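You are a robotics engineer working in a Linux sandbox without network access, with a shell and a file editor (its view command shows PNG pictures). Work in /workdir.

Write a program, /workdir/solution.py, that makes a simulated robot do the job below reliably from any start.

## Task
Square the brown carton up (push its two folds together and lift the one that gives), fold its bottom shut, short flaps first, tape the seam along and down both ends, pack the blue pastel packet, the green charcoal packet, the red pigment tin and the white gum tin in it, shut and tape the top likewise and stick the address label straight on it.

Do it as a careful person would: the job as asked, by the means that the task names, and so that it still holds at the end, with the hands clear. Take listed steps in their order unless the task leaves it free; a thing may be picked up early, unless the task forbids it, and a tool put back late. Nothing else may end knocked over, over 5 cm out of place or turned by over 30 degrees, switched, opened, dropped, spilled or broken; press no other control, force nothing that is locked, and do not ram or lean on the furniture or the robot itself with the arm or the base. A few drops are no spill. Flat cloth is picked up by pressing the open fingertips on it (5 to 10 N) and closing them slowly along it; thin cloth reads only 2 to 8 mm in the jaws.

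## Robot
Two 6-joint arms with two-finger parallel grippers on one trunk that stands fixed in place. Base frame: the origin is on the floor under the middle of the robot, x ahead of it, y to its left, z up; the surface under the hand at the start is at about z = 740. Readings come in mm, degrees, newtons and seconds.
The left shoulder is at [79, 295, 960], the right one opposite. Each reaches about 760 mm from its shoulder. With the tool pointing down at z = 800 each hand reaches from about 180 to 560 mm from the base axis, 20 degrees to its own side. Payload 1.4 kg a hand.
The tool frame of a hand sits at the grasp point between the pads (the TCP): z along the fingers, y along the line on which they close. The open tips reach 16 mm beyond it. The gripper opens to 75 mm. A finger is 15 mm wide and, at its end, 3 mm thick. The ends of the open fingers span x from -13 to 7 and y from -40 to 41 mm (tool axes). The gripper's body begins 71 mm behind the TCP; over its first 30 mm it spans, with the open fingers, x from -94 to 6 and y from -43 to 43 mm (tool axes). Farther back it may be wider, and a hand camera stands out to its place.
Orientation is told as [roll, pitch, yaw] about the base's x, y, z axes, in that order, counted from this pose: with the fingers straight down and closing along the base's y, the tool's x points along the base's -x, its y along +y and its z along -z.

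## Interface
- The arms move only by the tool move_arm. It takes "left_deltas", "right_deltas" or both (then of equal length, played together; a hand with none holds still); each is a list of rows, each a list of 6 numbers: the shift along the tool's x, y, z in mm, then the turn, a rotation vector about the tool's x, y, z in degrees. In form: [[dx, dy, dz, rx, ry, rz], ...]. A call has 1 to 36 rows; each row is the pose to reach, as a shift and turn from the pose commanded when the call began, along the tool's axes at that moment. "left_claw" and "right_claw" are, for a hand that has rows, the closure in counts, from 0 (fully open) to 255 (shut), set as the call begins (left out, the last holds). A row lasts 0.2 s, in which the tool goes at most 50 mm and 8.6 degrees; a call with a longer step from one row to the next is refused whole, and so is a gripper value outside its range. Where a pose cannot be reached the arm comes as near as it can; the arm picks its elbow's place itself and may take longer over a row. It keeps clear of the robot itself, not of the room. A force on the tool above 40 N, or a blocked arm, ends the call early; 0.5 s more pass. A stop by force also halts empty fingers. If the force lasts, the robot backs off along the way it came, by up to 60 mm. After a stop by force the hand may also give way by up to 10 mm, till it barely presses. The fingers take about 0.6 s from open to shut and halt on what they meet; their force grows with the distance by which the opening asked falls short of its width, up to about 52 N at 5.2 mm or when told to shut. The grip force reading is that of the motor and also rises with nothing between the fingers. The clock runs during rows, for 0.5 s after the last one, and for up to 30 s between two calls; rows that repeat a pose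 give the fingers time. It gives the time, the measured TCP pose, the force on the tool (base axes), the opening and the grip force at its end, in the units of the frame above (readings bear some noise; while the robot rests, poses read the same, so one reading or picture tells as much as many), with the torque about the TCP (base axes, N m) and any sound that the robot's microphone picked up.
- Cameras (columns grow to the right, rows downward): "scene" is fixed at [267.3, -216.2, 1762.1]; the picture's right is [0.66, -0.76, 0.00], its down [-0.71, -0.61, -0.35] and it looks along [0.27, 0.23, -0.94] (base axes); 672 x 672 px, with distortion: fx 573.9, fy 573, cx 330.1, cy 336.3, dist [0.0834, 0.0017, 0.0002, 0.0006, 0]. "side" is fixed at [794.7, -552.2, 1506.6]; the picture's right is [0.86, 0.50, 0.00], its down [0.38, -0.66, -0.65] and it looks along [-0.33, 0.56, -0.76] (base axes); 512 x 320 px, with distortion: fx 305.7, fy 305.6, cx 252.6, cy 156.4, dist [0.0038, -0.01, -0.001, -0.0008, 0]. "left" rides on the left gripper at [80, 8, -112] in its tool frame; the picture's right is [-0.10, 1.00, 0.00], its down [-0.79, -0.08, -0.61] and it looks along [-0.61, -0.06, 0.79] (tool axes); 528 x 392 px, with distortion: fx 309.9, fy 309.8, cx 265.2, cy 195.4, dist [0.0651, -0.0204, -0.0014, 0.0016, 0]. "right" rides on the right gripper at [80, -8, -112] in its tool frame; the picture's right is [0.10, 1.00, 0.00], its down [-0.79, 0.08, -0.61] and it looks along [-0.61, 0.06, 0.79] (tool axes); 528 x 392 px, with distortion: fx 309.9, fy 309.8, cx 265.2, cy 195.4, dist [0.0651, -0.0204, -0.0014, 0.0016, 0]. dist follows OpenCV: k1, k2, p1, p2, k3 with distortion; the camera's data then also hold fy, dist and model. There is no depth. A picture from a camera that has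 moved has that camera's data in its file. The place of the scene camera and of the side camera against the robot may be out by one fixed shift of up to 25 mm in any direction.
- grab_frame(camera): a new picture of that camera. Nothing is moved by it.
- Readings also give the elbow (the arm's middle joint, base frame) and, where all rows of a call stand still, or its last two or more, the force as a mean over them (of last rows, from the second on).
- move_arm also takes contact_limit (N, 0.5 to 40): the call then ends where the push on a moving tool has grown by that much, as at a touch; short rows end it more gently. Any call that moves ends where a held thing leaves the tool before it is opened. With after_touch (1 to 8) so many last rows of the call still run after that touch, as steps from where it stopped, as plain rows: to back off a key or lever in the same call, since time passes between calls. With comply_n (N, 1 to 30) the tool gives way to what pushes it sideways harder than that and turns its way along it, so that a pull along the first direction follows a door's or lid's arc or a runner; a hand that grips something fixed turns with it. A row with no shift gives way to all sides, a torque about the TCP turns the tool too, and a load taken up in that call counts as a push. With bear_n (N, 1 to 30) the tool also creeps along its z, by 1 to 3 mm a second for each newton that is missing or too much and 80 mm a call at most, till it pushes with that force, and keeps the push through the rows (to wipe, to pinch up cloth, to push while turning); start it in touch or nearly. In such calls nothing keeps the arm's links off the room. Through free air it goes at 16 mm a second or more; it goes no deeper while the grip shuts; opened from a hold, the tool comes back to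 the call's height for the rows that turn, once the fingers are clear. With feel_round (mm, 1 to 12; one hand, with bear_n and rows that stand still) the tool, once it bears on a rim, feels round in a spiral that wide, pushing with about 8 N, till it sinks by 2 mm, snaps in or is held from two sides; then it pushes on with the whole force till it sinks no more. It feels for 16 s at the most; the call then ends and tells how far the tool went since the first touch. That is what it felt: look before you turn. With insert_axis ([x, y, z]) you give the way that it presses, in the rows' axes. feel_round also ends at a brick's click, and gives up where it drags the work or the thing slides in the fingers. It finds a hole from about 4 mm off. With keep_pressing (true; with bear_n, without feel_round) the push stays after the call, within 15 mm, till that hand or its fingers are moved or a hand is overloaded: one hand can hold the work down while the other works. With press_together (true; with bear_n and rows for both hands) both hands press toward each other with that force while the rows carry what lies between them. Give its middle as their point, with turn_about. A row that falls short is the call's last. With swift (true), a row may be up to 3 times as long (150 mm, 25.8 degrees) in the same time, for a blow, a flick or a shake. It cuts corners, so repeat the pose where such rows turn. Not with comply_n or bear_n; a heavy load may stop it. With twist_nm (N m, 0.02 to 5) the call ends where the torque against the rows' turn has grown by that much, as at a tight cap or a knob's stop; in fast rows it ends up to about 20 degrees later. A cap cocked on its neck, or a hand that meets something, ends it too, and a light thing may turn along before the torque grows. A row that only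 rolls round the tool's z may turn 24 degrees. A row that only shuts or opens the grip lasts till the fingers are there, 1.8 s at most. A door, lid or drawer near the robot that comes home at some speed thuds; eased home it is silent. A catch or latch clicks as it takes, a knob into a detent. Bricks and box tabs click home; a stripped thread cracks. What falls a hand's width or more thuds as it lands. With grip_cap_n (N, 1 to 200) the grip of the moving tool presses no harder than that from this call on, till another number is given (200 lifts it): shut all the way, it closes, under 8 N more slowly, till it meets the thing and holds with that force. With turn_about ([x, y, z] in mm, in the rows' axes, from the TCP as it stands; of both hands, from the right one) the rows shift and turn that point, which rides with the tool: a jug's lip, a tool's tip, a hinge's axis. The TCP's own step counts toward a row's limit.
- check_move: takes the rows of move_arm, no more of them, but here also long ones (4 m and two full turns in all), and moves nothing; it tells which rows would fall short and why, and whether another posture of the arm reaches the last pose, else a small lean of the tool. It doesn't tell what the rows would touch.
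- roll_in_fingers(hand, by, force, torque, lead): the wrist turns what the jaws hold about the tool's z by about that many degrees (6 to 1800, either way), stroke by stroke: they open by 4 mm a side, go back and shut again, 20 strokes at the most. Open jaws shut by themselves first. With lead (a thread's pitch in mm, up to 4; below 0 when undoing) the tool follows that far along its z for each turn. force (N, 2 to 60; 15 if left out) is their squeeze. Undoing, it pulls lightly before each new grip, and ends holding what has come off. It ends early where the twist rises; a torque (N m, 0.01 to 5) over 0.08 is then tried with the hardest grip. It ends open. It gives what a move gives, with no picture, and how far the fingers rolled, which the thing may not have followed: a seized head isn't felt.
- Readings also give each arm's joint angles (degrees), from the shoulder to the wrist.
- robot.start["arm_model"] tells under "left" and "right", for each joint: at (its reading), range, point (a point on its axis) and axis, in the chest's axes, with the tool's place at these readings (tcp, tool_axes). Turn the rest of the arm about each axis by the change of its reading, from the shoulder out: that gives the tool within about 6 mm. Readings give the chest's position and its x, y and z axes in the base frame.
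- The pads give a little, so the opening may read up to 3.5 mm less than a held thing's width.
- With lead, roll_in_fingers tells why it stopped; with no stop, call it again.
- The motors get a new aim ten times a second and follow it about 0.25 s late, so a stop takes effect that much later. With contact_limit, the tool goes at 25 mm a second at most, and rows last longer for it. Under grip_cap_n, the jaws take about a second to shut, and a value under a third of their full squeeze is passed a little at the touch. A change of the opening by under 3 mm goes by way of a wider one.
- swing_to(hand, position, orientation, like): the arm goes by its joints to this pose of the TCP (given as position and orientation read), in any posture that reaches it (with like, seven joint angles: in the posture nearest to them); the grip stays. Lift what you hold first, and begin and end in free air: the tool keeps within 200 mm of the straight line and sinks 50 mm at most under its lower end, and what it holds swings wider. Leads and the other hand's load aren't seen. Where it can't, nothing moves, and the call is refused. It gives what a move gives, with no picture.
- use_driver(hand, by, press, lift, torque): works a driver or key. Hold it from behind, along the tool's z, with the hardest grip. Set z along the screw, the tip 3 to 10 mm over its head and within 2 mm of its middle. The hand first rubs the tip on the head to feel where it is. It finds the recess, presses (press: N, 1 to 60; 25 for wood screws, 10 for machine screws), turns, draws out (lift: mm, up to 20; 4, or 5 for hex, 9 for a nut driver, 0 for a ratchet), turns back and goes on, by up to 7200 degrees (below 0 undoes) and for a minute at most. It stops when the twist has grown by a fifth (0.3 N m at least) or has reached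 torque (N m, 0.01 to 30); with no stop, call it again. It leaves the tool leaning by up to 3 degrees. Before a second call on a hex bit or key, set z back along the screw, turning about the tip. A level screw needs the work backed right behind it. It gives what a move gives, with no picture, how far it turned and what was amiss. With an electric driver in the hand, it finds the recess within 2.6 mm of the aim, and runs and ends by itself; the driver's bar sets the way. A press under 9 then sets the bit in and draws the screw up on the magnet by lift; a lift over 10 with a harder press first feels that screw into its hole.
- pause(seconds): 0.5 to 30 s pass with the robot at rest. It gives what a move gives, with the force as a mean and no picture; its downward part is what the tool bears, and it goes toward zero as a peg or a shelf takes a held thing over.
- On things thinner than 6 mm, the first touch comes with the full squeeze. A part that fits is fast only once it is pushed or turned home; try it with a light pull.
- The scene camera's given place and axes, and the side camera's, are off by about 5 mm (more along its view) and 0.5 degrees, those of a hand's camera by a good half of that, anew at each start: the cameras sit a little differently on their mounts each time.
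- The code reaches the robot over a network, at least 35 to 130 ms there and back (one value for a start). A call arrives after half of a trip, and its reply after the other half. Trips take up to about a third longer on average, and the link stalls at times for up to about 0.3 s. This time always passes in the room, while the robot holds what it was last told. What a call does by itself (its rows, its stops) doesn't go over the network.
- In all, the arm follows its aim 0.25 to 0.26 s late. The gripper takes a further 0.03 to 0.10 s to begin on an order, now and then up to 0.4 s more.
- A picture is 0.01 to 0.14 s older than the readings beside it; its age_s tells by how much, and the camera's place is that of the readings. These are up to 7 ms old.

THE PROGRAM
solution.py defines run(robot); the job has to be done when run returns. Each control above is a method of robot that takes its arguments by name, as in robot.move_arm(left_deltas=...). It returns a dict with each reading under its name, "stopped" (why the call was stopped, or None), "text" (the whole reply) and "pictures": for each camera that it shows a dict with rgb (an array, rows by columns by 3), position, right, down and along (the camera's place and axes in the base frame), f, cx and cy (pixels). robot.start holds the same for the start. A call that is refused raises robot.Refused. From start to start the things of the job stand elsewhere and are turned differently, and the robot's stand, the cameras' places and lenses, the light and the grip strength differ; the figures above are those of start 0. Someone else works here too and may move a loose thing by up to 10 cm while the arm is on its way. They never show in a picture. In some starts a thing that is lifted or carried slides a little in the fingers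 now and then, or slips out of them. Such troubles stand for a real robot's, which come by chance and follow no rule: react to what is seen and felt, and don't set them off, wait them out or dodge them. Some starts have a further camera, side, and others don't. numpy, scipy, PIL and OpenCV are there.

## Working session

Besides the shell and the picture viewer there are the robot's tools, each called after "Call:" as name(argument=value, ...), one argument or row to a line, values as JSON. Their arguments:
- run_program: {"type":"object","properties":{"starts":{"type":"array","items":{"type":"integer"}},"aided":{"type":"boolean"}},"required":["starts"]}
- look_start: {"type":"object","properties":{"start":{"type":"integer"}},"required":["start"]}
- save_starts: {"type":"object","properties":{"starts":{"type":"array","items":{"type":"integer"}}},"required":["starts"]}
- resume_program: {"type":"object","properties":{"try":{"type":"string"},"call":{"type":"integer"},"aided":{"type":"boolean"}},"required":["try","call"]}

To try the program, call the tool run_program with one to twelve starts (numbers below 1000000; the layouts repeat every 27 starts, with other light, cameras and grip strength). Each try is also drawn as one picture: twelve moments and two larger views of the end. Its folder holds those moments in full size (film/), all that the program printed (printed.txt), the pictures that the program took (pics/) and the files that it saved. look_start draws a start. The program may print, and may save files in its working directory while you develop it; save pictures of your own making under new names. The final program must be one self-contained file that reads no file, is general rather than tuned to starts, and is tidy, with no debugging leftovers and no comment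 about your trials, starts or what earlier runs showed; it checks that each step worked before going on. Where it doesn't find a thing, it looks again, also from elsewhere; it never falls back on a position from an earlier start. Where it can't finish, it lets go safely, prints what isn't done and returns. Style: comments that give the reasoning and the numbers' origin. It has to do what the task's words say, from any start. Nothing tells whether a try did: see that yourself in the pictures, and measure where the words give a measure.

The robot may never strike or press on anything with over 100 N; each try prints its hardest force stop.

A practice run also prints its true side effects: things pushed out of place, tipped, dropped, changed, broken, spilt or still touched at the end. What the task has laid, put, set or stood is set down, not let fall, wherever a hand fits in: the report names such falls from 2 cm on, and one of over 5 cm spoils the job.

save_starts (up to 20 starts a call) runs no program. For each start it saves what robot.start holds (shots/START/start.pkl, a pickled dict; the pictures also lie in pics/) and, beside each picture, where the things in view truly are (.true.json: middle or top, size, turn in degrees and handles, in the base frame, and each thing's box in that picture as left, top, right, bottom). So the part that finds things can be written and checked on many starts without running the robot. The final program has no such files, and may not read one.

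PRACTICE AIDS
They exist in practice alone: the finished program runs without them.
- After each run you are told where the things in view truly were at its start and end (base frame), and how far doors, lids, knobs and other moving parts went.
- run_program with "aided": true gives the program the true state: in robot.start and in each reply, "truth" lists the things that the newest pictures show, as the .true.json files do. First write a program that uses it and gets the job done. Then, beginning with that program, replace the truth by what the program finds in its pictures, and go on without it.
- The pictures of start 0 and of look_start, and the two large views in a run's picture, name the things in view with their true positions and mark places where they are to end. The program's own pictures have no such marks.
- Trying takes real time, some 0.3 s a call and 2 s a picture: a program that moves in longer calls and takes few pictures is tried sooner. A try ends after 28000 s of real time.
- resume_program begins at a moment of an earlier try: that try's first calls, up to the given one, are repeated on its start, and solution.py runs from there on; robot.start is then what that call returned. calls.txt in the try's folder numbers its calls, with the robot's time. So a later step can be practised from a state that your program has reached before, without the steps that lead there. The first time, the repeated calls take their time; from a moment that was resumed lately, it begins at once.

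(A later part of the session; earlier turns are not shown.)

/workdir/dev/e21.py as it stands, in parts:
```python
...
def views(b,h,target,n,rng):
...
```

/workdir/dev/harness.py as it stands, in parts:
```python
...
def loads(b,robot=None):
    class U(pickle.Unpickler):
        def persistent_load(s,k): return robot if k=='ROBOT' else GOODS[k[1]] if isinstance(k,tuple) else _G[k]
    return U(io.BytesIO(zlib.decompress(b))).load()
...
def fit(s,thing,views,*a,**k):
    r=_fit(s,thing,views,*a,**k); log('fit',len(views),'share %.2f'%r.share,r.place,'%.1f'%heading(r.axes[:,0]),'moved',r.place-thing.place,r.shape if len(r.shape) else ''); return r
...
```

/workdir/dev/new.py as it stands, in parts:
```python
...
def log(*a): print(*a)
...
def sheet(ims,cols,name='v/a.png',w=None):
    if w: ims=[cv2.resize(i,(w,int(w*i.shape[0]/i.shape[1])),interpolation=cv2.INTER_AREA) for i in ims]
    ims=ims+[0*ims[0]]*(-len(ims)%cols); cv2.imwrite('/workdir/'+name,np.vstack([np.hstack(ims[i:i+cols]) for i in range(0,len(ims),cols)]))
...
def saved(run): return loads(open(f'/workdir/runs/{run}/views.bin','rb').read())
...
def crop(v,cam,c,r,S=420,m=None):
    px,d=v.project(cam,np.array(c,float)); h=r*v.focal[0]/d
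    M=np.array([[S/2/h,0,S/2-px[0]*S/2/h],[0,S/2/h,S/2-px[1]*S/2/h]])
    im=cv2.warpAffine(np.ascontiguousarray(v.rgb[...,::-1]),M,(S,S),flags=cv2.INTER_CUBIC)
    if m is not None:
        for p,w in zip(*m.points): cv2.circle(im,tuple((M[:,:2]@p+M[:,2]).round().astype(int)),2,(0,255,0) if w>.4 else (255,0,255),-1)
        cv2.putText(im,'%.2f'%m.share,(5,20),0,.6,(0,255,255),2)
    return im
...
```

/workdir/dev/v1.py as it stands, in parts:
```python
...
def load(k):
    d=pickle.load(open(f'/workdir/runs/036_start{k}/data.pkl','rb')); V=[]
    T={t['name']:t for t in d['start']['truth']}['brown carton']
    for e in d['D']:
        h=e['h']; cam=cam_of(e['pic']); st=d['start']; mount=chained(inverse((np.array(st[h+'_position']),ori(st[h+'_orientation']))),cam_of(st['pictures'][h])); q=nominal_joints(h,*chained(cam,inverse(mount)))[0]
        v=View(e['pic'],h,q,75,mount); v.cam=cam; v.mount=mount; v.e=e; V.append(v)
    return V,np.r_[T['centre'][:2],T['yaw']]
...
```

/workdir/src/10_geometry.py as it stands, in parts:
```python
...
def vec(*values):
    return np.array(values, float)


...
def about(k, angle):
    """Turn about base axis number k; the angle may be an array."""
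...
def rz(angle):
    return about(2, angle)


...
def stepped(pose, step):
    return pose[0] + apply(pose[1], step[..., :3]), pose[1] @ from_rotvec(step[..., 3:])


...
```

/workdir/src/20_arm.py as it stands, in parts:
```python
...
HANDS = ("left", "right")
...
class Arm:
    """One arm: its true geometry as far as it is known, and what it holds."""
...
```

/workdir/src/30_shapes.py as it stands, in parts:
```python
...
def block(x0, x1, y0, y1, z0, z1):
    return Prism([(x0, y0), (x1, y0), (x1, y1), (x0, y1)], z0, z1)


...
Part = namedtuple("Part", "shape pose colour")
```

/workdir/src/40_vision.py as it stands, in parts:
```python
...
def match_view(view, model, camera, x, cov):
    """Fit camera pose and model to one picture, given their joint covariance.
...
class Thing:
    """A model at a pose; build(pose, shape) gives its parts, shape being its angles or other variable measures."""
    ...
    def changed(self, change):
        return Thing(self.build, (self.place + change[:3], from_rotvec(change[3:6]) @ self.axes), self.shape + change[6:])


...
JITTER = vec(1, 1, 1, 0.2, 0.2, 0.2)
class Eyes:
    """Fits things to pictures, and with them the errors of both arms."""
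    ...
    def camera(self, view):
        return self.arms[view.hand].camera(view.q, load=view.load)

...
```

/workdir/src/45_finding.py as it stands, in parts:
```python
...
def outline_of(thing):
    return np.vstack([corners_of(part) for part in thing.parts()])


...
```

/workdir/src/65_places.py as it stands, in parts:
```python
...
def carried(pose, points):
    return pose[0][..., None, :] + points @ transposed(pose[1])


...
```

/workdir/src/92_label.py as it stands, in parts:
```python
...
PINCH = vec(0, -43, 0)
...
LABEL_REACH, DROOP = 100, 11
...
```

```bash
cd /workdir; cat src/30_shapes.py src/40_vision.py; cat dev/t9.py; cat dev/new.py
```

```text
# ---------------------------------------------------------------- shapes

class Prism:
    """A convex outline (anticlockwise) drawn out along z."""

    def __init__(self, outline, z0, z1):
        a = np.array(outline, float)
        n = len(a)
        side = unit(np.roll(a, -1, 0) - a)
        self.corners = np.vstack([np.c_[a, np.full(n, z0)], np.c_[a, np.full(n, z1)]])
        self.normals = np.vstack([np.c_[side[:, 1], -side[:, 0], np.zeros(n)], -Z, Z])
        self.offsets = (self.normals @ self.corners.T).max(1)
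        i = np.arange(n)
        j = (i + 1) % n
        # Each edge: its two corners and its two faces.
        self.edges = np.vstack([np.c_[i, j, i, np.full(n, n)], np.c_[i + n, j + n, i, np.full(n, n + 1)],
                                np.c_[j, j + n, i, j]])
        low, high = self.corners.min(0), self.corners.max(0)
        self.middle, self.half = (low + high) / 2, (high - low) / 2
        self.thin = self.half.min() < 3

    def hides(self, eye, points):
        """Which of the points (own axes) lie behind this body or in it, seen from the eye."""
        gap = self.offsets - 0.3 - self.normals @ eye
        rate = (points - eye) @ self.normals.T
        t = gap / np.where(np.abs(rate) < 1e-9, 1e-9, rate)
        return np.where(rate < 0, t, 0).max(1) < np.where(rate >= 0, t, 1).min(1).clip(max=1)


def block(x0, x1, y0, y1, z0, z1):
    return Prism([(x0, y0), (x1, y0), (x1, y1), (x0, y1)], z0, z1)


def drum(x, y, radius, z0, z1):
    c, s = cs(np.arange(0, 360, 15))
    return Prism(np.c_[x + radius * c, y + radius * s], z0, z1)


# A part without a colour is only kept clear of, not looked for.
Part = namedtuple("Part", "shape pose colour")


# ---------------------------------------------------------------- pictures

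def finger_hulls(opening):
    """Convex pieces that cover the hand as its camera sees it (tool axes)."""
    # Distance from the tip, least x and thickness of a finger, read off the pictures.
    cuts = ((0, -6, 2), (26, -32, 7), (64, -75, 25), (90, -94, 27))
    hulls = []
    for s in (-1, 1):
        rings = [[(x, s * (opening / 2 + y), 16 - t) for x in (low, 7) for y in (0, thick)] for t, low, thick in cuts]
        hulls += [vec(*a, *b) for a, b in zip(rings, rings[1:])]
    return hulls + [block(-94, 6, -50, 50, -85, -61).corners]


class View:
    """One picture of a hand camera, with the posture in which it was taken."""

    def __init__(self, picture, arm, q, opening, other_arm):
        self.hand, self.q, self.load = arm.hand, q, arm.load
        self.rgb = np.asarray(picture["rgb"])
        self.focal = vec(picture["f"], picture.get("fy", picture["f"]))
        self.centre = vec(picture["cx"], picture["cy"])
        self.dist = np.asarray(picture.get("dist", np.zeros(5)), float)
        self.size = vec(*self.rgb.shape[1::-1])
        hand_mask = self.hand_mask(opening)
        hidden = cv2.dilate(hand_mask, np.ones((11, 11), np.uint8))
        if len(arm.held):
            outline = cv2.convexHull(self.project(MOUNT[arm.hand], arm.held[:, :3])[0].astype(np.int32))
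            cv2.polylines(cv2.fillConvexPoly(hidden, outline, 1), [outline], True, 1, 24)
        for pixel, depth, radius in zip(*self.project(arm.camera(q), other_arm[0]), other_arm[1]):
            if depth > radius + 5 and np.abs(pixel - self.centre).max() < 480:
                cv2.circle(hidden, tuple(pixel.astype(int).tolist()), int(self.focal[0] * (radius + 5) / depth), 1, -1)
        self.free = hidden == 0
        # The fingers are neutral grey, which gives the camera's colour cast.
        own = self.rgb[cv2.erode(hand_mask, np.ones((25, 25), np.uint8)) > 0].mean(0)
        self.image = cv2.GaussianBlur((self.rgb * own.mean() / own).astype(np.float32), (0, 0), 0.8)
        self.image = np.dstack([self.image, table_brightness(self.image, self.free)])

    def hand_mask(self, opening):
        mask = np.zeros(self.rgb.shape[:2], np.uint8)
        for hull in finger_hulls(opening):
            cv2.fillConvexPoly(mask, cv2.convexHull(self.project(MOUNT[self.hand], hull)[0].astype(np.int32)), 1)
        return mask

    def project(self, camera, points):
        """Pixels and depths of points."""
        p = (points - camera[0]) @ camera[1]
        depth = p[..., 2]
        x, y = (np.clip(p[..., k] / np.maximum(depth, 1), -1.6, 1.6) for k in (0, 1))
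        k1, k2, p1, p2, k3 = self.dist
        r2 = np.minimum(x * x + y * y, 1.5)
        gain = 1 + r2 * (k1 + r2 * (k2 + r2 * k3))
        bent = (x * gain + 2 * p1 * x * y + p2 * (r2 + 2 * x * x), y * gain + 2 * p2 * x * y + p1 * (r2 + 2 * y * y))
        return np.stack(bent, -1) * self.focal + self.centre, depth

    def shows(self, pixels, depth):
        inside = (depth > 30) & (pixels > 3).all(-1) & (pixels < self.size - 4).all(-1)
        i = np.clip(pixels, 0, self.size - 1).astype(int)
        return inside & self.free[i[..., 1], i[..., 0]]

    def sample(self, image, pixels):
        p = pixels.astype(np.float32)
        return cv2.remap(image, p[..., 0], p[..., 1], cv2.INTER_LINEAR, borderMode=cv2.BORDER_REPLICATE)


def ramp(value, zero, one):
    return np.clip((value - zero) / (one - zero), 0, 1)


# Brightness, red against blue, and green against both.  Of the logarithms, shade changes only the first.
OPPONENT = vec([1 / 3, 1 / 3, 1 / 3], [1, 0, -1], [-0.5, 1, -0.5]).T


def tones(rgb):
    return np.moveaxis(np.log(rgb + 10) @ OPPONENT, -1, 0)


def table_brightness(image, free):
    """How bright the grey table is, or would be, at each pixel; sunlight falls on parts of it."""
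    light, warm, green = tones(image[::4, ::4])
    greyness = free[::4, ::4] / (0.005 + (warm + 0.04) ** 2 + green ** 2) + 1e-3
    level = np.median(light[greyness >= np.percentile(greyness, 92)])
    for _ in range(4):
        weight = greyness / (1 + ((light - level) / 0.2) ** 2) ** 2
        level = cv2.GaussianBlur(weight * light, (0, 0), 11) / cv2.GaussianBlur(weight, (0, 0), 11)
    return cv2.resize(level, image.shape[1::-1]).astype(np.float32)


def likeness(colour, pixels):
    """How well pixels (red, green, blue, the table's brightness) suit a colour, from 0 to 1."""
    light, warm, green = tones(pixels[..., :3])
    light = light - pixels[..., 3]
    neutral = ramp(np.abs(warm - 0.05), 0.4, 0.3) * ramp(np.abs(green), 0.16, 0.1)
    return {"brown": ramp(warm, 0.15, 0.35) * ramp(green, -0.25, -0.12),
            "orange": ramp(warm, 0.55, 0.75),
            "red": ramp(warm, 0.3, 0.55) * ramp(green, -0.08, -0.2),
            "green": ramp(green, 0.05, 0.14) * ramp(warm, 0.25, 0.1),
            "blue": ramp(warm, -0.15, -0.35),
            "grey": ramp(np.abs(warm + 0.02), 0.2, 0.1) * ramp(np.abs(light), 0.5, 0.2),
            "pale": ramp(light, -0.7, -0.35) * neutral,
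            "black": ramp(light, -0.3, -0.6) * neutral,
            "white": ramp(light, 0.03, 0.3) * neutral}[colour]


# ---------------------------------------------------------------- fitting a model to the edges in pictures

def edge_points(view, camera, parts, spacing):
    """Points on those edges of the parts that the view should show: part, own place, outward step."""
    found = []
    for k, (shape, pose, _) in enumerate(parts):
        eye = (camera[0] - pose[0]) @ pose[1]
        facing = shape.normals @ eye > shape.offsets
        a, b = shape.corners[shape.edges[:, 0]], shape.corners[shape.edges[:, 1]]
        outline = facing[shape.edges[:, 2]] != facing[shape.edges[:, 3]]
        count = norm(np.cross(unit(a - eye), unit(b - eye))) * view.focal[0] / spacing
        for i in np.flatnonzero(outline & (count > 0.3) & (norm(b - a) > 4)):
            n = int(min(count[i], 40)) + 1
            own = a[i] + np.outer((np.arange(n) + 0.5) / n, b[i] - a[i])
            out = unit(np.cross(b[i] - a[i], a[i] - eye))
            out *= np.sign(out @ (a[i] - shape.middle))
            found.append(np.c_[np.full(n, k), own, np.tile(out, (n, 1)), np.tile(unit(b[i] - a[i]), (n, 1))])
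    found = np.vstack(found or [np.zeros((0, 10))])
    index, own, out, along = found[:, 0].astype(int), found[:, 1:4], found[:, 4:7], found[:, 7:]
    keep = view.shows(*view.project(camera, placed(parts, index, own)))
    # Left out too: edges that are hidden, and those where a part of the same colour carries on flush.
    beside = placed(parts, index, own + 1.5 * out)
    colours = np.array([part.colour for part in parts])[index, None]
    for shape, pose, colour in parts:
        behind = beside + np.where(colours == colour, 3, -3) * unit(beside - camera[0])
        keep &= ~shape.hides((camera[0] - pose[0]) @ pose[1], (behind - pose[0]) @ pose[1])
    return index[keep], own[keep], out[keep], along[keep]


def placed(parts, index, own):
    places, axes = (np.array([part.pose[k] for part in parts]) for k in (0, 1))
    return places[index] + apply(axes[index], own)


def edge_candidates(view, pixels, normals, colours, reach):
    """Offsets along the normals and strengths (0 to 1) of the five best edges near each pixel."""
    steps = np.arange(-reach - 4, reach + 5.0)
    line = pixels[:, None] + steps[:, None] * normals[:, None]
    tangents = normals[:, None, ::-1] * vec(1, -1)
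    samples = np.mean([view.sample(view.image, line + t * tangents) for t in (-3, -1, 1, 3)], 0)
    rgb = samples[..., :3]
    slope = norm((rgb[:, 4:-2] - rgb[:, 2:-4]) @ OPPONENT * vec(1, 1.5, 2))
    here, before, after = slope[:, 1:-1], slope[:, :-2], slope[:, 2:]
    # A step of a tenth of the brightness counts as half an edge; of white things, which glare, half as much.
    faint = np.where(colours == "white", 0.05, 0.1)[:, None] * (rgb[:, 4:-4].mean(-1) + 15)
    strength = (here >= before) * (here > after) * here ** 2 / (here ** 2 + faint ** 2)
    strength *= view.shows(line[:, 4:-4], np.inf)
    for colour in set(colours):
        strength[colours == colour] *= 0.25 + 0.75 * likeness(colour, samples[colours == colour, 1:-7])
    offsets = steps[4:-4] + 0.5 * (before - after) / np.minimum(before - 2 * here + after, -1e-6)
    best = np.argsort(-strength * np.exp(-(steps[4:-4] / reach) ** 2 / 2), 1)[:, :5]
    return np.take_along_axis(offsets, best, 1).clip(-reach, reach), np.take_along_axis(strength, best, 1)


def best_match(J, offsets, strengths, mean, cov, tries):
    """The change of the unknowns that lays most points on edges.

    Robust least squares with a shrinking tolerance, begun from many draws of the prior.
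    """
    information = np.linalg.inv(cov)
    draws = np.random.default_rng(0).standard_normal((tries, len(mean))) @ np.linalg.cholesky(cov).T
    change = np.vstack([0 * mean, mean + draws[1:]])
    spread = np.sqrt(np.median(((J @ cov) * J).sum(1))) if tries > 1 else 3
    products = (J[:, :, None] * J[:, None, :]).reshape(len(J), -1)
    for tolerance in np.geomspace(max(spread / 2, 2), 1.0, 9):
        miss = offsets - (change @ J.T)[..., None]
        votes = strengths / (1 + (miss / (2 * tolerance)) ** 2) ** 2
        pick = votes.argmax(-1)[..., None]
        vote, miss = np.take_along_axis(votes, pick, -1)[..., 0], np.take_along_axis(miss, pick, -1)[..., 0]
        weight = vote / tolerance ** 2
        H = (weight @ products).reshape(len(change), len(mean), -1)
        g = (weight * miss) @ J + apply(H, change)
        change = np.linalg.solve(H + information, (g + information @ mean)[..., None])[..., 0]
    k = np.argmax(vote.sum(1) - 0.5 * (((change - mean) @ information) * (change - mean)).sum(1))
    return change[k], H[k], g[k], vote[k]


Match = namedtuple("Match", "camera x H g share points")


def match_view(view, model, camera, x, cov):
    """Fit camera pose and model to one picture, given their joint covariance.

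    H and g hold what the picture says: a change d from the fitted values costs d H d - 2 g d.
    """
    prior_camera, prior_x, match = camera, x, None
    for tries in (60, 12, 1):
        parts = model(x)
        index, own, out, along = edge_points(view, camera, parts, 7)
        if len(index) < 10:
            return None
        points = placed(parts, index, own)
        pixels = view.project(camera, points)[0]
        tangents = unit(view.project(camera, placed(parts, index, own + 0.1 * along))[0] - pixels)
        normals = tangents[:, ::-1] * vec(1, -1)
        normals *= np.sign(((view.project(camera, placed(parts, index, own + out))[0] - pixels) * normals).sum(1))[:, None]
        moved = [view.project(stepped(camera, step), points)[0] for step in 0.01 * np.eye(6)]
        moved += [view.project(camera, placed(model(x + step), index, own))[0] for step in 0.01 * np.eye(len(x))]
        J = ((np.array(moved) - pixels) * normals).sum(-1).T / 0.01
        spread = np.sqrt(np.percentile(((J @ cov) * J).sum(1), 80))
        reach = int({60: np.clip(2.5 * spread, 8, 90), 12: np.clip(spread / 2, 6, 16), 1: 5}[tries])
        colours = np.array([part.colour for part in parts])[index]
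        mean = np.r_[pose_step(camera, prior_camera), prior_x - x]
        offsets, strengths = edge_candidates(view, pixels, normals, colours, reach)
        change, H, g, vote = best_match(J, offsets, strengths, mean, cov, tries if tries == 60 else 1)
        camera, x = stepped(camera, change[:6]), x + change[6:]
        match = Match(camera, x, H, g - H @ change, vote.mean(), (pixels + (J @ change)[:, None] * normals, vote))
    return match


class Thing:
    """A model at a pose; build(pose, shape) gives its parts, shape being its angles or other variable measures."""

    def __init__(self, build, pose, shape=()):
        self.build, self.pose, self.shape = build, pose, np.array(shape, float)
        self.share = 0.0        # how much of its outline was found on edges when it was fitted
        self.support = 0.0      # the points of its outline that were found, less half of those that were not
        self.faint = False      # whether it has been missed in a picture although it was there

    @property
    def place(self):
        return self.pose[0]

    @property
    def axes(self):
        return self.pose[1]

    def parts(self):
        return self.build(self.pose, self.shape)

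    def changed(self, change):
        return Thing(self.build, (self.place + change[:3], from_rotvec(change[3:6]) @ self.axes), self.shape + change[6:])


# What the arm's error model leaves unexplained at the camera.
JITTER = vec(1, 1, 1, 0.2, 0.2, 0.2)


class Eyes:
    """Fits things to pictures, and with them the errors of both arms."""

    def __init__(self, arms):
        self.arms = arms
        self.cov = np.diag(np.tile(ERROR_SPREAD, 2) ** 2)

    def camera(self, view):
        return self.arms[view.hand].camera(view.q, load=view.load)

    def fit(self, thing, views, spread, learn=False, least=0.4):
        """The thing as the views show it.  spread: how far its shift, turn and shape may be off (0: known)."""
        spread = np.asarray(spread, float)
        free = np.eye(len(spread))[spread > 0]
        n, m = len(ERRORS), len(free)
        prior = np.r_[self.arms["left"].errors, self.arms["right"].errors, np.zeros(m)]
        information = block_diag(np.linalg.inv(self.cov), np.diag(spread[spread > 0] ** -2))
        jitter = np.diag(np.r_[JITTER, np.zeros(m)] ** 2)

        def model(x):
            return [part for part in thing.changed(x @ free).parts() if part.colour]

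        def expected(view, z):
            own = n * HANDS.index(view.hand)
            trials = z[own:own + n] + 0.01 * np.eye(n + 1, n, -1)
            places, axes = self.arms[view.hand].camera(view.q, trials, view.load)
            T = np.zeros((6 + m, len(z)))
            T[:6, own:own + n] = pose_step((places[0], axes[0]), (places[1:], axes[1:])).T / 0.01
            T[6:, 2 * n:] = np.eye(m)
            return (places[0], axes[0]), T

        def solve(matches, z):
            H, g = information.copy(), information @ (prior - z)
            for k, match in matches.items():
                camera, T = expected(views[k], z)
                miss = np.r_[pose_step(match.camera, camera), z[2 * n:] - match.x]
                soften = np.linalg.inv(np.eye(6 + m) + match.H @ jitter)
                H += T.T @ soften @ match.H @ T
                g += T.T @ soften @ (match.g - match.H @ miss)
            cov = np.linalg.inv(H)
            return z + cov @ g, cov

        # Each view is matched with the help of those before it, then again with the help of all the others.
        # Any of the first few may lead, in case the leading one locks on to something else.
        best = None
        for lead in range(min(3, len(views))):
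            matches, z, tried = {}, prior, {}
            for k in [*np.roll(range(len(views)), -lead)] * min(2, len(views)):
                matches.pop(k, None)
                z, cov = solve(matches, z)
                camera, T = expected(views[k], z)
                match = tried[k] = match_view(views[k], model, camera, z[2 * n:], T @ cov @ T.T + jitter)
                if match and match.share > least:
                    matches[k] = match
                    z = solve(matches, z)[0]
            votes = [match.points[1] for match in tried.values() if match]
            share = np.concatenate(votes).mean() if matches else 0.0
            if best is None or share > best[0]:
                best = share, sum(map(len, votes)), solve(matches, z)
            if len(matches) == len(votes) and share > least + 0.2:
                break
        share, count, (z, cov) = best
        found = thing.changed(z[2 * n:] @ free)
        found.share, found.support = share, (share - 1 / 3) * count
        if learn and share > least + 0.15:
            self.arms["left"].errors, self.arms["right"].errors, self.cov = z[:n], z[n:2 * n], cov[:2 * n, :2 * n]
        return found
exec(open('/workdir/dev/new.py').read())
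from itertools import product
def get(run,t0,t1):
    V,_=saved(run); out=[loads(b) for t,n,b in V if t0<=t<=t1]
    arms={h:Arm(h) for h in HANDS}
    for h in HANDS: arms[h].errors=out[-1][1][h]
    E=Eyes(arms); E.cov=out[-1][2]; return [o[0] for o in out],E,out[-1][3]
for run,t0,t1 in(('067_start22',922,941),('067_start22',965,972),('067_start22',1023,1027),('067_start22',1023,1043),('067_start22',1225,1248)):
    V,E,T=get(run,t0,t1); old=T['carton']; print(t0,len(V),old.place,old.shape)
    if t0>1000: old=Thing(old.build,(vec(427,-118,old.place[2]),rz(-38)),old.shape)
    for a,b in product((5,50),repeat=2):
        g=Thing(old.build,old.pose,old.shape); g.shape[[5,7]]=a,b; t=time.time()
        f=E.fit(g,V,np.r_[10,10,0,0,0,4,3,0,0,0,0,10,10,10,10]); print('  ',a,b,'%.2f'%f.share,f.place,f.shape[TOP],'%.1fs'%(time.time()-t))
import glob,pickle,json,time,sys,os
RESUME={}; NOLOG=1
for f_ in sorted(glob.glob('/workdir/src/*.py'))+['/workdir/dev/harness.py']: exec(compile(open(f_).read(),f_,'exec'))
np.set_printoptions(precision=2,suppress=True,linewidth=170)
def log(*a): print(*a)
def cam_of(p):
    U,_,V=np.linalg.svd(np.array([p['right'],p['down'],p['along']]).T); return np.array(p['position'],float),U@V
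def draw(view,m,scale=1):
    im=np.ascontiguousarray(view.rgb[...,::-1]).copy(); im[~view.free]=im[~view.free]*.6+np.array([60,0,0])
    im=cv2.resize(im,None,fx=scale,fy=scale,interpolation=cv2.INTER_CUBIC)
    if m is not None:
        for p,v in zip(*m.points): cv2.circle(im,tuple(((p+.5)*scale-.5).round().astype(int)),1,(0,255,0) if v>.4 else (0,0,255),-1)
        cv2.putText(im,'%.2f'%m.share,(5,20),0,.6,(0,255,255),2)
    return im
def sheet(ims,cols,name='v/a.png',w=None):
    if w: ims=[cv2.resize(i,(w,int(w*i.shape[0]/i.shape[1])),interpolation=cv2.INTER_AREA) for i in ims]
    ims=ims+[0*ims[0]]*(-len(ims)%cols); cv2.imwrite('/workdir/'+name,np.vstack([np.hstack(ims[i:i+cols]) for i in range(0,len(ims),cols)]))
def ori(o): return Rotation.from_euler('xyz',o,degrees=True).as_matrix()@DOWN
def load36(k,arms):
    d=pickle.load(open(f'/workdir/runs/036_start{k}/data.pkl','rb'))
    V=[View(e['pic'],arms[e['h']],np.array(e['r'][e['h']+'_joint angles'])[JOINTS],75) for e in d['D']]
    return V,{t['name']:t for e in [d['start']]+[e['g'] for e in d['D']] for t in e['truth']}
def ck(run,stage,robot=None):
    return loads(open(sorted(glob.glob(f'/workdir/runs/{run}/ck_{stage}_*.bin'),key=lambda s:float(s.split('_')[-1][:-4]))[-1],'rb').read(),robot)
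def saved(run): return loads(open(f'/workdir/runs/{run}/views.bin','rb').read())
class Fake:
    """ideal robot without a world, for trying the planning"""
    Refused=RuntimeError
    def __init__(s,k=0,start=None):
        s.start=start or pickle.load(open(f'/workdir/shots/{k}/start.pkl','rb')); s.r=dict(s.start,stopped=None); s.t=0
        s.cmd={h:np.array(s.start[h+'_joint angles'])[JOINTS] for h in HANDS}; s.trace=[]
    def move_arm(s,**k):
        for h in HANDS:
            if h+'_deltas' in k:
                rows=np.array(k[h+'_deltas']); n=len(rows); c=nominal_chain(h,s.cmd[h]); P=stepped((c.place,c.axes),rows)
                s.cmd[h]=q=nominal_joints(h,P[0][-1],P[1][-1])[0]; s.r[h+'_joint angles']=np.insert(q,2,0)
            if h+'_claw' in k: s.r[h+'_opening']=75*(1-k[h+'_claw']/255)
        s.t+=.2*n+.6; return dict(s.r)
    def check_move(s,**k): return {'text':''}
    def swing_to(s,**k): return dict(s.r)
    def pause(s,seconds): s.t+=seconds; return dict(s.r)
    def grab_frame(s,camera): return s.start
def crop(v,cam,c,r,S=420,m=None):
    px,d=v.project(cam,np.array(c,float)); h=r*v.focal[0]/d
    M=np.array([[S/2/h,0,S/2-px[0]*S/2/h],[0,S/2/h,S/2-px[1]*S/2/h]])
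    im=cv2.warpAffine(np.ascontiguousarray(v.rgb[...,::-1]),M,(S,S),flags=cv2.INTER_CUBIC)
    if m is not None:
        for p,w in zip(*m.points): cv2.circle(im,tuple((M[:,:2]@p+M[:,2]).round().astype(int)),2,(0,255,0) if w>.4 else (255,0,255),-1)
        cv2.putText(im,'%.2f'%m.share,(5,20),0,.6,(0,255,255),2)
    return im
def load37(k):
    V,T=saved(f'037_start{k}'); arms={h:Arm(h) for h in HANDS}; E=Eyes(arms)
    arms['left'].errors,arms['right'].errors,E.cov=pickle.load(open(f'/workdir/dev/cal{k}.pkl','rb')); return V,T,E
```

```bash
cd /workdir; grep -a -l "held_label\|label_in" runs/0[67]*/log.txt | head -50; grep -a "held_label" runs/074_start27/log.txt runs/074_start30/log.txt | cut -c1-220; cat dev/harness.py | head -120
```

```text
import pickle,io,zlib,base64,sys,time,traceback,types
np.set_printoptions(precision=1,suppress=True,linewidth=170)
_G=globals(); LOG=[]; TRUTH={}; NOW=[0.]; VIEWS=[]
def _names():
    N={id(v):k for k,v in _G.items() if isinstance(v,(type,types.FunctionType))}
    N.update({id(v):('GOODS',k) for k,v in GOODS.items()}); return N
def dumps(o):
    N=_names(); f=io.BytesIO()
    class P(pickle.Pickler):
        def persistent_id(s,x):
            if isinstance(x,Spy): return 'ROBOT'
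            if isinstance(x,(type,types.FunctionType)) and id(x) in N and getattr(x,'__module__','')==__name__: return N[id(x)]
    P(f).dump(o); return zlib.compress(f.getvalue(),3)
def loads(b,robot=None):
    class U(pickle.Unpickler):
        def persistent_load(s,k): return robot if k=='ROBOT' else GOODS[k[1]] if isinstance(k,tuple) else _G[k]
    return U(io.BytesIO(zlib.decompress(b))).load()
def _vget(s):
    d=dict(s.__dict__); d['gain']=(s.image[...,:3].mean((0,1))/s.rgb.mean((0,1))); del d['image']; d['rgb']=cv2.imencode('.jpg',s.rgb[...,::-1],[1,97])[1]; d['free']=cv2.imencode('.png',s.free.astype('u1'))[1]; return d
def _vset(s,d):
    s.__dict__.update(d); s.rgb=cv2.imdecode(d['rgb'],1)[...,::-1]; s.free=cv2.imdecode(d['free'],0)>0; s.image=cv2.GaussianBlur((s.rgb*d['gain']).astype('f4'),(0,0),.8)
    s.image=np.dstack([s.image,table_brightness(s.image,s.free)])
View.__getstate__=_vget; View.__setstate__=_vset
def log(*a):
    with open('log.txt','a') as f: print('%.1f'%NOW[0],*a,file=f)
class Spy:
    def __init__(s,r): s.r=r; s.start=r.start; s.Refused=r.Refused; s.take(r.start)
    def take(s,rep):
        NOW[0]=rep.get('time_s',NOW[0])
        for t in rep.get('truth',[]) or []: TRUTH[t['name']]=dict(t,t=NOW[0])
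    def __getattr__(s,n):
        def call(**k):
            rep=getattr(s.r,n)(**k); s.take(rep)
            odd=[x for x in rep if 'out of reach' in x]
            if rep.get('stopped') or odd: log('STOP',rep.get('stopped'),[(x,rep[x]) for x in odd],[np.round(rep.get(h+'_joint angles'))for h in HANDS])
            if rep.get('heard'): log('heard',rep['heard'])
            return rep
        return call
def checkpoint(scene,stage):
    scene.body.reply={k:v for k,v in scene.body.reply.items() if k!='pictures'}
    open('ck_%s_%.2f.bin'%(stage,NOW[0]),'wb').write(dumps(scene)); log('== checkpoint',stage)
def restore(robot):
    for t,b in sorted(RESUME.items(),key=lambda x:abs(x[0]-robot.start['time_s'])):
        if abs(t-robot.start['time_s'])<2: return loads(base64.b64decode(b),robot)
def run(robot):
    robot=Spy(robot); scene=restore(robot) or Scene(robot)
    try: main(scene)
    except Exception: print('FAILED at',NOW[0],traceback.format_exc().strip().split('\n')[-1]); log(' < '.join('%s:%d'%(f.name,f.lineno) for f in traceback.extract_tb(sys.exc_info()[2])[::-1] if f.name!='g'))
    open('views.bin','wb').write(dumps((VIEWS,TRUTH)))
TN={'blue packet':'blue pastel packet','green packet':'green charcoal packet','red tin':'red pigment tin','white tin':'white gum tin','carton':'brown carton','gun':'red tape gun','label':'address label'}
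def traced(name):
    f=_G[name]
    def g(*a,**k):
        log('>',name,*[x for x in a if isinstance(x,(str,int,float))])
        try: return f(*a,**k)
        except GiveUp as e: log('!',name,e); raise
    g.__name__=name; _G[name]=g
_fit=Eyes.fit
def fit(s,thing,views,*a,**k):
    r=_fit(s,thing,views,*a,**k); log('fit',len(views),'share %.2f'%r.share,r.place,'%.1f'%heading(r.axes[:,0]),'moved',r.place-thing.place,r.shape if len(r.shape) else ''); return r
if 'NOLOG' not in _G: Eyes.fit=fit
def tr(name):
    t=TRUTH.get(TN.get(name,name)); return t and (t['centre'],t.get('yaw'),t.get('tilt'),round(NOW[0]-t['t']))
def ctruth():
    A=[];B=[];DA=[];DB=[]; T={k[13:]:v for k,v in TRUTH.items() if k.startswith('brown carton ') and v['t']>=NOW[0]-.5}
    for s_,(a,w,h,ax) in dict(front=(0,-86.75,50.5,[1,0,0]),back=(0,86.75,50.5,[-1,0,0]),left=(-121.75,0,47,[0,0,-1]),right=(121.75,0,47,[0,0,1])).items():
        for e,sg in(('bottom',-1),('top',1)):
            t=T.get('%s %s flap'%(s_,e))
            if t:
                A.append([a,sg*h,w]);B.append(t['pivot'])
                if w: DA.append(np.array(ax)*sg*100); DB.append(np.array(t['axis'])*100)
    ang={"".join(w[0] for w in k.split()):round(t["now"],1) for k,t in sorted(T.items()) if "now" in t and k!="back wall" and abs(t["now"])>0.8}
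    if len(A)<3: return None,None,ang
    A=np.array(A,float);B=np.array(B,float); R=Rotation.align_vectors(np.vstack([B-B.mean(0)]+DB),np.vstack([A-A.mean(0)]+DA))[0].as_matrix()
    return B.mean(0)-R@A.mean(0),R,ang
def I(a): return ','.join(str(int(round(x))) for x in a)
def pr(body,tag='',hands=HANDS,cam='scene'):
    body.robot.grab_frame(camera=cam); c,R,ang=ctruth(); s=tag
    for h in hands: p=body.pose(h)[0]; s+=' %s %s e %s F %s'%(h[0].upper(),I(p),I(p-body.aim(h).place),I(body.felt(h)))
    if c is not None: s+=' | c %s hd %.0f up %s'%(I(c),heading(R[:,0]),I(100*R[2]))
    log(s,' '.join('%s=%g'%x for x in ang.items()))
WATCH=[0]; _move=Body.move
def move(s,goals,*a,**k):
    _move(s,goals,*a,**k)
    if WATCH[0] and sys._getframe(1).f_code.co_name in WATCH[0]: pr(s,'',list(goals))
Body.move=move
_picture=Scene.picture
def picture(s,hand):
    v=_picture(s,hand)
    if 'NOLOG' not in _G:
        f=sys._getframe(1); names=[]
        while f and len(names)<4: names.append(f.f_code.co_name); f=f.f_back
        VIEWS.append((NOW[0],names,dumps((v,{h:a.errors for h,a in s.body.arms.items()},s.eyes.cov,s.things))))
    return v
Scene.picture=picture
_send=Body.send
def send(s,commands,*a,**k):
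    r=_send(s,commands,*a,**k)
    if 'NOLOG' not in _G:
        f=sys._getframe(1); names=[]
        while f and len(names)<2:
            if f.f_code.co_name not in('play','move','g','follow','send'): names.append(f.f_code.co_name)
            f=f.f_back
        with open('moves.txt','a') as o: print('%.1f'%NOW[0],'<'.join(names),*['%s %s e %s F %s ft %s o %.0f lag %.0f q3 %.0f;'%(h[0].upper(),I(s.pose(h)[0]),I(s.pose(h)[0]-s.aim(h).place),I(s.felt(h)),I(s.reply[h+'_ft_force']),s.opening(h),norm(nominal_chain(h,s.drives[h].sent).place-nominal_chain(h,s.q(h)).place),s.q(h)[2]) for h in commands],file=o)
    return r
Body.send=send
```

```bash
cd /workdir; cat > dev/t20.py <<'E'
exec(open('/workdir/dev/new.py').read())
import re
CASES=[]
for p in sorted(glob.glob('/workdir/runs/0[67]*/views.bin')):
    run=p.split('/')[-2]
    try: V,T=saved(run)
    except Exception as e: continue
    vs=[(t,b) for t,n,b in V if 'label_in_fingers' in n]
    if len(vs)<2: continue
    t0=vs[0][0]; vs=[x for x in vs if x[0]<t0+25]
    try: out=[loads(b) for t,b in vs]
    except Exception as e: print(run,'bad'); continue
    L=[l for l in open(f'/workdir/runs/{run}/log.txt',errors='ignore') if ' fit ' in l and t0<=float(l.split()[0])<=vs[-1][0]+.3]
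    print(run,len(vs),L[-1].strip()[:150])
    CASES.append((run,[b for t,b in vs],L[-1]))
pickle.dump(CASES,open('/workdir/dev/labcases.pkl','wb'))
E
python dev/t20.py
```

```text
067_start16 2 1142.9 fit 2 share 0.66 [476.9 -60.  794. ] -42.9 moved [-0.6 -1.3  0. ] [92.5 90.  90.  90.  90.  90.  90.  90.  90. ]
067_start18 2 1202.5 fit 2 share 0.74 [ 396.6 -288.5  794. ] -78.0 moved [0.4 1.2 0. ] [89.3 90.  90.  90.  90.  90.  90.  90.  90. ]
067_start19 2 1305.0 fit 2 share 0.49 [ 449.3 -228.7  794. ] -56.5 moved [-0.6 -2.2  0. ] [88.1 90.  90.  90.  90.  90.  90.  90.  90. ]
067_start20 2 1216.7 fit 2 share 0.53 [ 479.3 -225.5  794. ] -60.3 moved [0.1 0.1 0. ] [92.8 90.  90.  90.  90.  90.  90.  90.  90. ]
067_start21 2 1199.5 fit 2 share 0.48 [ 465.6 -230.1  794. ] -61.2 moved [ 1.1 -1.3  0. ] [91.2 90.  90.  90.  90.  90.  90.  90.  90. ]
069_start1 2 1442.5 fit 2 share 0.55 [ 477.9 -151.2  794. ] -43.4 moved [-3.2  2.8  0. ] [92.2 90.  90.  90.  90.  90.  90.  90.  90. ]
069_start11 2 1073.9 fit 2 share 0.50 [474.4 -62.1 794. ] -43.7 moved [-0.7 -2.2  0. ] [92.2 90.  90.  90.  90.  90.  90.  90.  90. ]
069_start14 2 1340.8 fit 2 share 0.00 [ 477.9 -169.1  794. ] -41.6 moved [0. 0. 0.] [92.2 90.  90.  90.  90.  90.  90.  90.  90. ]
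069_start22 2 1106.0 fit 2 share 0.57 [ 491.1 -106.3  794. ] -50.7 moved [ 0.2 -4.6  0. ] [92.2 90.  90.  90.  90.  90.  90.  90.  90. ]
069_start23 2 1141.6 fit 2 share 0.52 [ 422.7 -277.2  794. ] -52.8 moved [-0.7 -0.2  0. ] [92.3 90.  90.  90.  90.  90.  90.  90.  90. ]
069_start5 2 1199.5 fit 2 share 0.68 [ 496.1 -136.4  794. ] -41.4 moved [0.5 2.7 0. ] [92.3 90.  90.  90.  90.  90.  90.  90.  90. ]
069_start7 2 1497.8 fit 2 share 0.62 [ 481.9 -107.1  794. ] -51.6 moved [-1.3  0.1  0. ] [92.2 90.  90.  90.  90.  90.  90.  90.  90. ]
069_start8 2 1144.3 fit 2 share 0.52 [449.5 -96.2 794. ] -39.8 moved [-2.4 -1.   0. ] [92.2 90.  90.  90.  90.  90.  90.  90.  90. ]
071_start29 2 1152.3 fit 2 share 0.62 [478.8 -61.8 794. ] -41.3 moved [-2.2  0.7  0. ] [92.6 90.  90.  90.  90.  90.  90.  90.  90. ]
071_start31 2 1225.5 fit 2 share 0.60 [483.3 -94.8 794. ] -40.4 moved [ 0.3 -1.4  0. ] [92.1 90.  90.  90.  90.  90.  90.  90.  90. ]
071_start44 2 1353.2 fit 2 share 0.48 [ 507.8 -212.6  794. ] -60.6 moved [ 0.  -1.2  0. ] [91.9 90.  90.  90.  90.  90.  90.  90.  90. ]
071_start51 2 1296.7 fit 2 share 0.59 [479.1 -62.1 794. ] -42.2 moved [-1.2 -0.8  0. ] [92. 90. 90. 90. 90. 90. 90. 90. 90.]
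071_start52 2 1254.1 fit 2 share 0.50 [ 507.  -150.7  794. ] -51.3 moved [-2.7  0.9  0. ] [92.1 90.  90.  90.  90.  90.  90.  90.  90. ]
071_start53 2 1184.2 fit 2 share 0.61 [ 421.7 -243.1  794. ] -62.2 moved [0.7 0.2 0. ] [91.8 90.  90.  90.  90.  90.  90.  90.  90. ]
074_start27 5 1183.6 fit 5 share 0.42 [ 435.3 -105.7  959.2] -129.5 moved [ 0.  0. -1.] [ 1.8  0.1 -0.6 14.1]
074_start30 2 1100.0 fit 2 share 0.66 [ 479.7 -108.6  794. ] -40.2 moved [ 0.3 -1.5  0. ] [92.2 90.  90.  90.  90.  90.  90.  90.  90. ]
074_start33 2 1112.8 fit 2 share 0.62 [ 480.8 -111.5  794. ] -41.1 moved [ 0.4 -1.6  0. ] [92.3 90.  90.  90.  90.  90.  90.  90.  90. ]
074_start34 2 1233.0 fit 2 share 0.53 [ 480.5 -107.1  794. ] -51.4 moved [0.2 0.4 0. ] [91.9 90.  90.  90.  90.  90.  90.  90.  90. ]
074_start44 2 1181.0 fit 2 share 0.51 [ 510.1 -231.1  794. ] -60.0 moved [ 0.5 -2.3  0. ] [92.3 90.  90.  90.  90.  90.  90.  90.  90. ]
```

```bash
cd /workdir; cat > dev/t21.py <<'E'
exec(open('/workdir/dev/new.py').read())
import re
CASES=pickle.load(open('/workdir/dev/labcases.pkl','rb'))
STRIP=block(-38,38,0,19,-0.7,0.7)
def new_parts(pose,shape):
    pose = stepped(pose, vec(*shape[:2], 0, 0, 0, shape[2]))
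    edge, parts = carried(pose, vec(0, -57, 0) - PINCH), []
    for droop in np.interp(range(6),[0,1,2,5],[0,*shape[3:]]):
        parts.append(Part(STRIP, (edge.ravel(), pose[1] @ about(0, -droop)), "pale"))
        edge = edge + 19 * parts[-1].pose[1][:, 1]
    return parts
ims=[]
for run,bs,_ in CASES:
    out=[loads(b) for b in bs]
    L=[l for l in open(f'/workdir/runs/{run}/log.txt',errors='ignore') if ' fit ' in l and len(l.split('] [')[-1].split())==4 and 'moved' in l and l.count('[')==3]
    l=L[0]; m=re.match(r'\S+ fit (\d) share (\S+) \[(.*?)\] (\S+) moved \[(.*?)\] \[(.*)\]',l)
    place=np.array(m[3].split(),float)-np.array(m[5].split(),float); hd=float(m[4])
    arms={h:Arm(h) for h in HANDS}
    for h in HANDS: arms[h].errors=out[-1][1][h]
    E=Eyes(arms); E.cov=out[-1][2]; V=[o[0] for o in out][:2]
    pose=(place,rz(hd)@about(0,-35))
    a=E.fit(Thing(held_label_parts,pose,(0,0,0,DROOP)),V,np.r_[0,0,2,3,3,0,5,5,6,4],least=.2)
    b=E.fit(Thing(new_parts,pose,(0,0,0,6,12,14)),V,np.r_[0,0,2,3,3,0,5,5,6,6,6,6],least=.2)
    print(run,m[2],'old %.2f'%a.share,a.shape,'new %.2f'%b.share,b.shape,b.place-place)
    if run[-2:] in('27','30','44'):
      for v in V:
        cam=E.camera(v); mm=match_view(v,lambda x:b.changed(np.r_[x,np.zeros(9)]).parts(),cam,np.zeros(3),np.diag(np.r_[JITTER,1,1,1]**2.))
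        ims.append(crop(v,cam,outline_of(b).mean(0),85,330,mm))
sheet(ims,4)
E
python dev/t21.py
```

```text
067_start16 0.64 old 0.64 [ 1.75  2.5  -0.15 13.72] new 0.74 [ 2.22  2.87  0.11  3.54 11.68 18.69] [0.   0.   0.17]
067_start18 0.62 old 0.62 [ 1.69  2.7  -1.53 13.95] new 0.75 [ 1.61  3.2  -1.45  3.58  9.81 20.87] [ 0.    0.   -1.07]
067_start19 0.55 old 0.45 [ 2.06 -3.66  1.61 14.3 ] new 0.71 [ 2.85  7.8   0.75  2.06 10.22 15.35] [ 0.    0.   -0.84]
067_start20 0.55 old 0.54 [ 5.14  5.88  0.67 13.41] new 0.64 [ 4.71  6.4   1.09  1.41 11.49 14.66] [ 0.    0.   -1.51]
067_start21 0.60 old 0.43 [-1.05 -0.32  2.22 13.8 ] new 0.46 [-3.09  3.11  2.07  6.29  5.73 17.04] [ 0.  0. -1.]
069_start1 0.58 old 0.58 [-2.08  0.88  0.25 14.79] new 0.64 [-3.08  1.89  0.58  2.2  12.98 15.82] [ 0.    0.   -1.72]
069_start11 0.58 old 0.58 [ 1.74  4.43  0.54 13.35] new 0.75 [ 1.3   5.18  0.59  3.98 11.48 18.62] [ 0.    0.   -1.65]
069_start14 0.53 old 0.53 [-1.74  0.17  0.42 14.97] new 0.57 [-1.86  0.43  0.67  5.71  7.9  17.33] [0.   0.   0.75]
069_start22 0.66 old 0.65 [ 1.39 -1.04  0.03 13.87] new 0.81 [ 0.48 -0.18  0.33  0.62 12.53 14.59] [0.  0.  0.2]
069_start23 0.53 old 0.53 [ 2.34  4.77  0.05 14.22] new 0.68 [ 2.25  4.73  0.34  4.56  7.91 17.61] [ 0.    0.   -0.54]
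069_start5 0.62 old 0.62 [-2.36 -0.1  -1.43 14.32] new 0.76 [-2.67  0.26 -1.26  2.41 10.83 16.74] [0.   0.   0.99]
069_start7 0.59 old 0.58 [ 3.95  0.65 -1.12 14.54] new 0.72 [ 3.02  1.36 -1.05  0.88 11.88 15.49] [ 0.    0.   -0.01]
069_start8 0.59 old 0.59 [ 3.22  4.29 -0.16 14.42] new 0.80 [ 2.76  4.93  0.24  1.42 11.93 15.99] [ 0.    0.   -1.89]
071_start29 0.59 old 0.58 [-0.52  2.07  0.49 13.94] new 0.74 [-1.12  2.46  0.66  2.38  9.33 15.99] [0.  0.  0.4]
071_start31 0.59 old 0.58 [ 1.89  0.49  0.07 13.83] new 0.73 [ 1.25  1.39  0.39  3.09 11.81 15.77] [ 0.    0.   -0.92]
071_start44 0.53 old 0.52 [-0.55 -2.05 -0.15 15.04] new 0.66 [-1.37 -1.3  -0.05  1.4  12.64 15.86] [0.   0.   0.68]
071_start51 0.65 old 0.65 [ 4.79  6.57  0.41 14.5 ] new 0.81 [ 4.61  7.19  0.49  2.06 10.76 19.53] [ 0.    0.   -2.57]
071_start52 0.60 old 0.60 [ 3.57  0.18  0.68 14.56] new 0.79 [ 2.95  0.82  0.69  2.05 12.09 16.8 ] [0.   0.   0.69]
071_start53 0.59 old 0.58 [-1.15  2.09  0.85 14.95] new 0.71 [-1.64  2.22  1.06  0.7  11.68 15.9 ] [0.   0.   1.89]
074_start27 0.43 old 0.43 [-1.26  1.11 -0.69 12.71] new 0.47 [ 1.57 -0.18 -0.34  5.25  7.93 16.75] [ 0.    0.   -0.92]
074_start30 0.57 old 0.56 [ 1.3   1.02  0.68 14.16] new 0.71 [ 0.16  2.02  0.98  0.54 13.14 14.45] [ 0.    0.   -0.51]
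074_start33 0.63 old 0.63 [ 3.64 -1.3  -0.71 14.42] new 0.75 [ 3.47 -0.83 -0.68  2.1  11.52 18.48] [0.   0.   1.58]
074_start34 0.57 old 0.56 [ 5.37  0.36 -0.85 14.98] new 0.69 [ 4.77 -1.99 -1.02 -0.63 12.41 12.58] [ 0.    0.   -1.39]
074_start44 0.54 old 0.53 [ 2.65  1.85 -0.81 14.6 ] new 0.67 [ 2.01  2.4  -0.66  2.13 11.84 15.95] [0.  0.  0.8]
```

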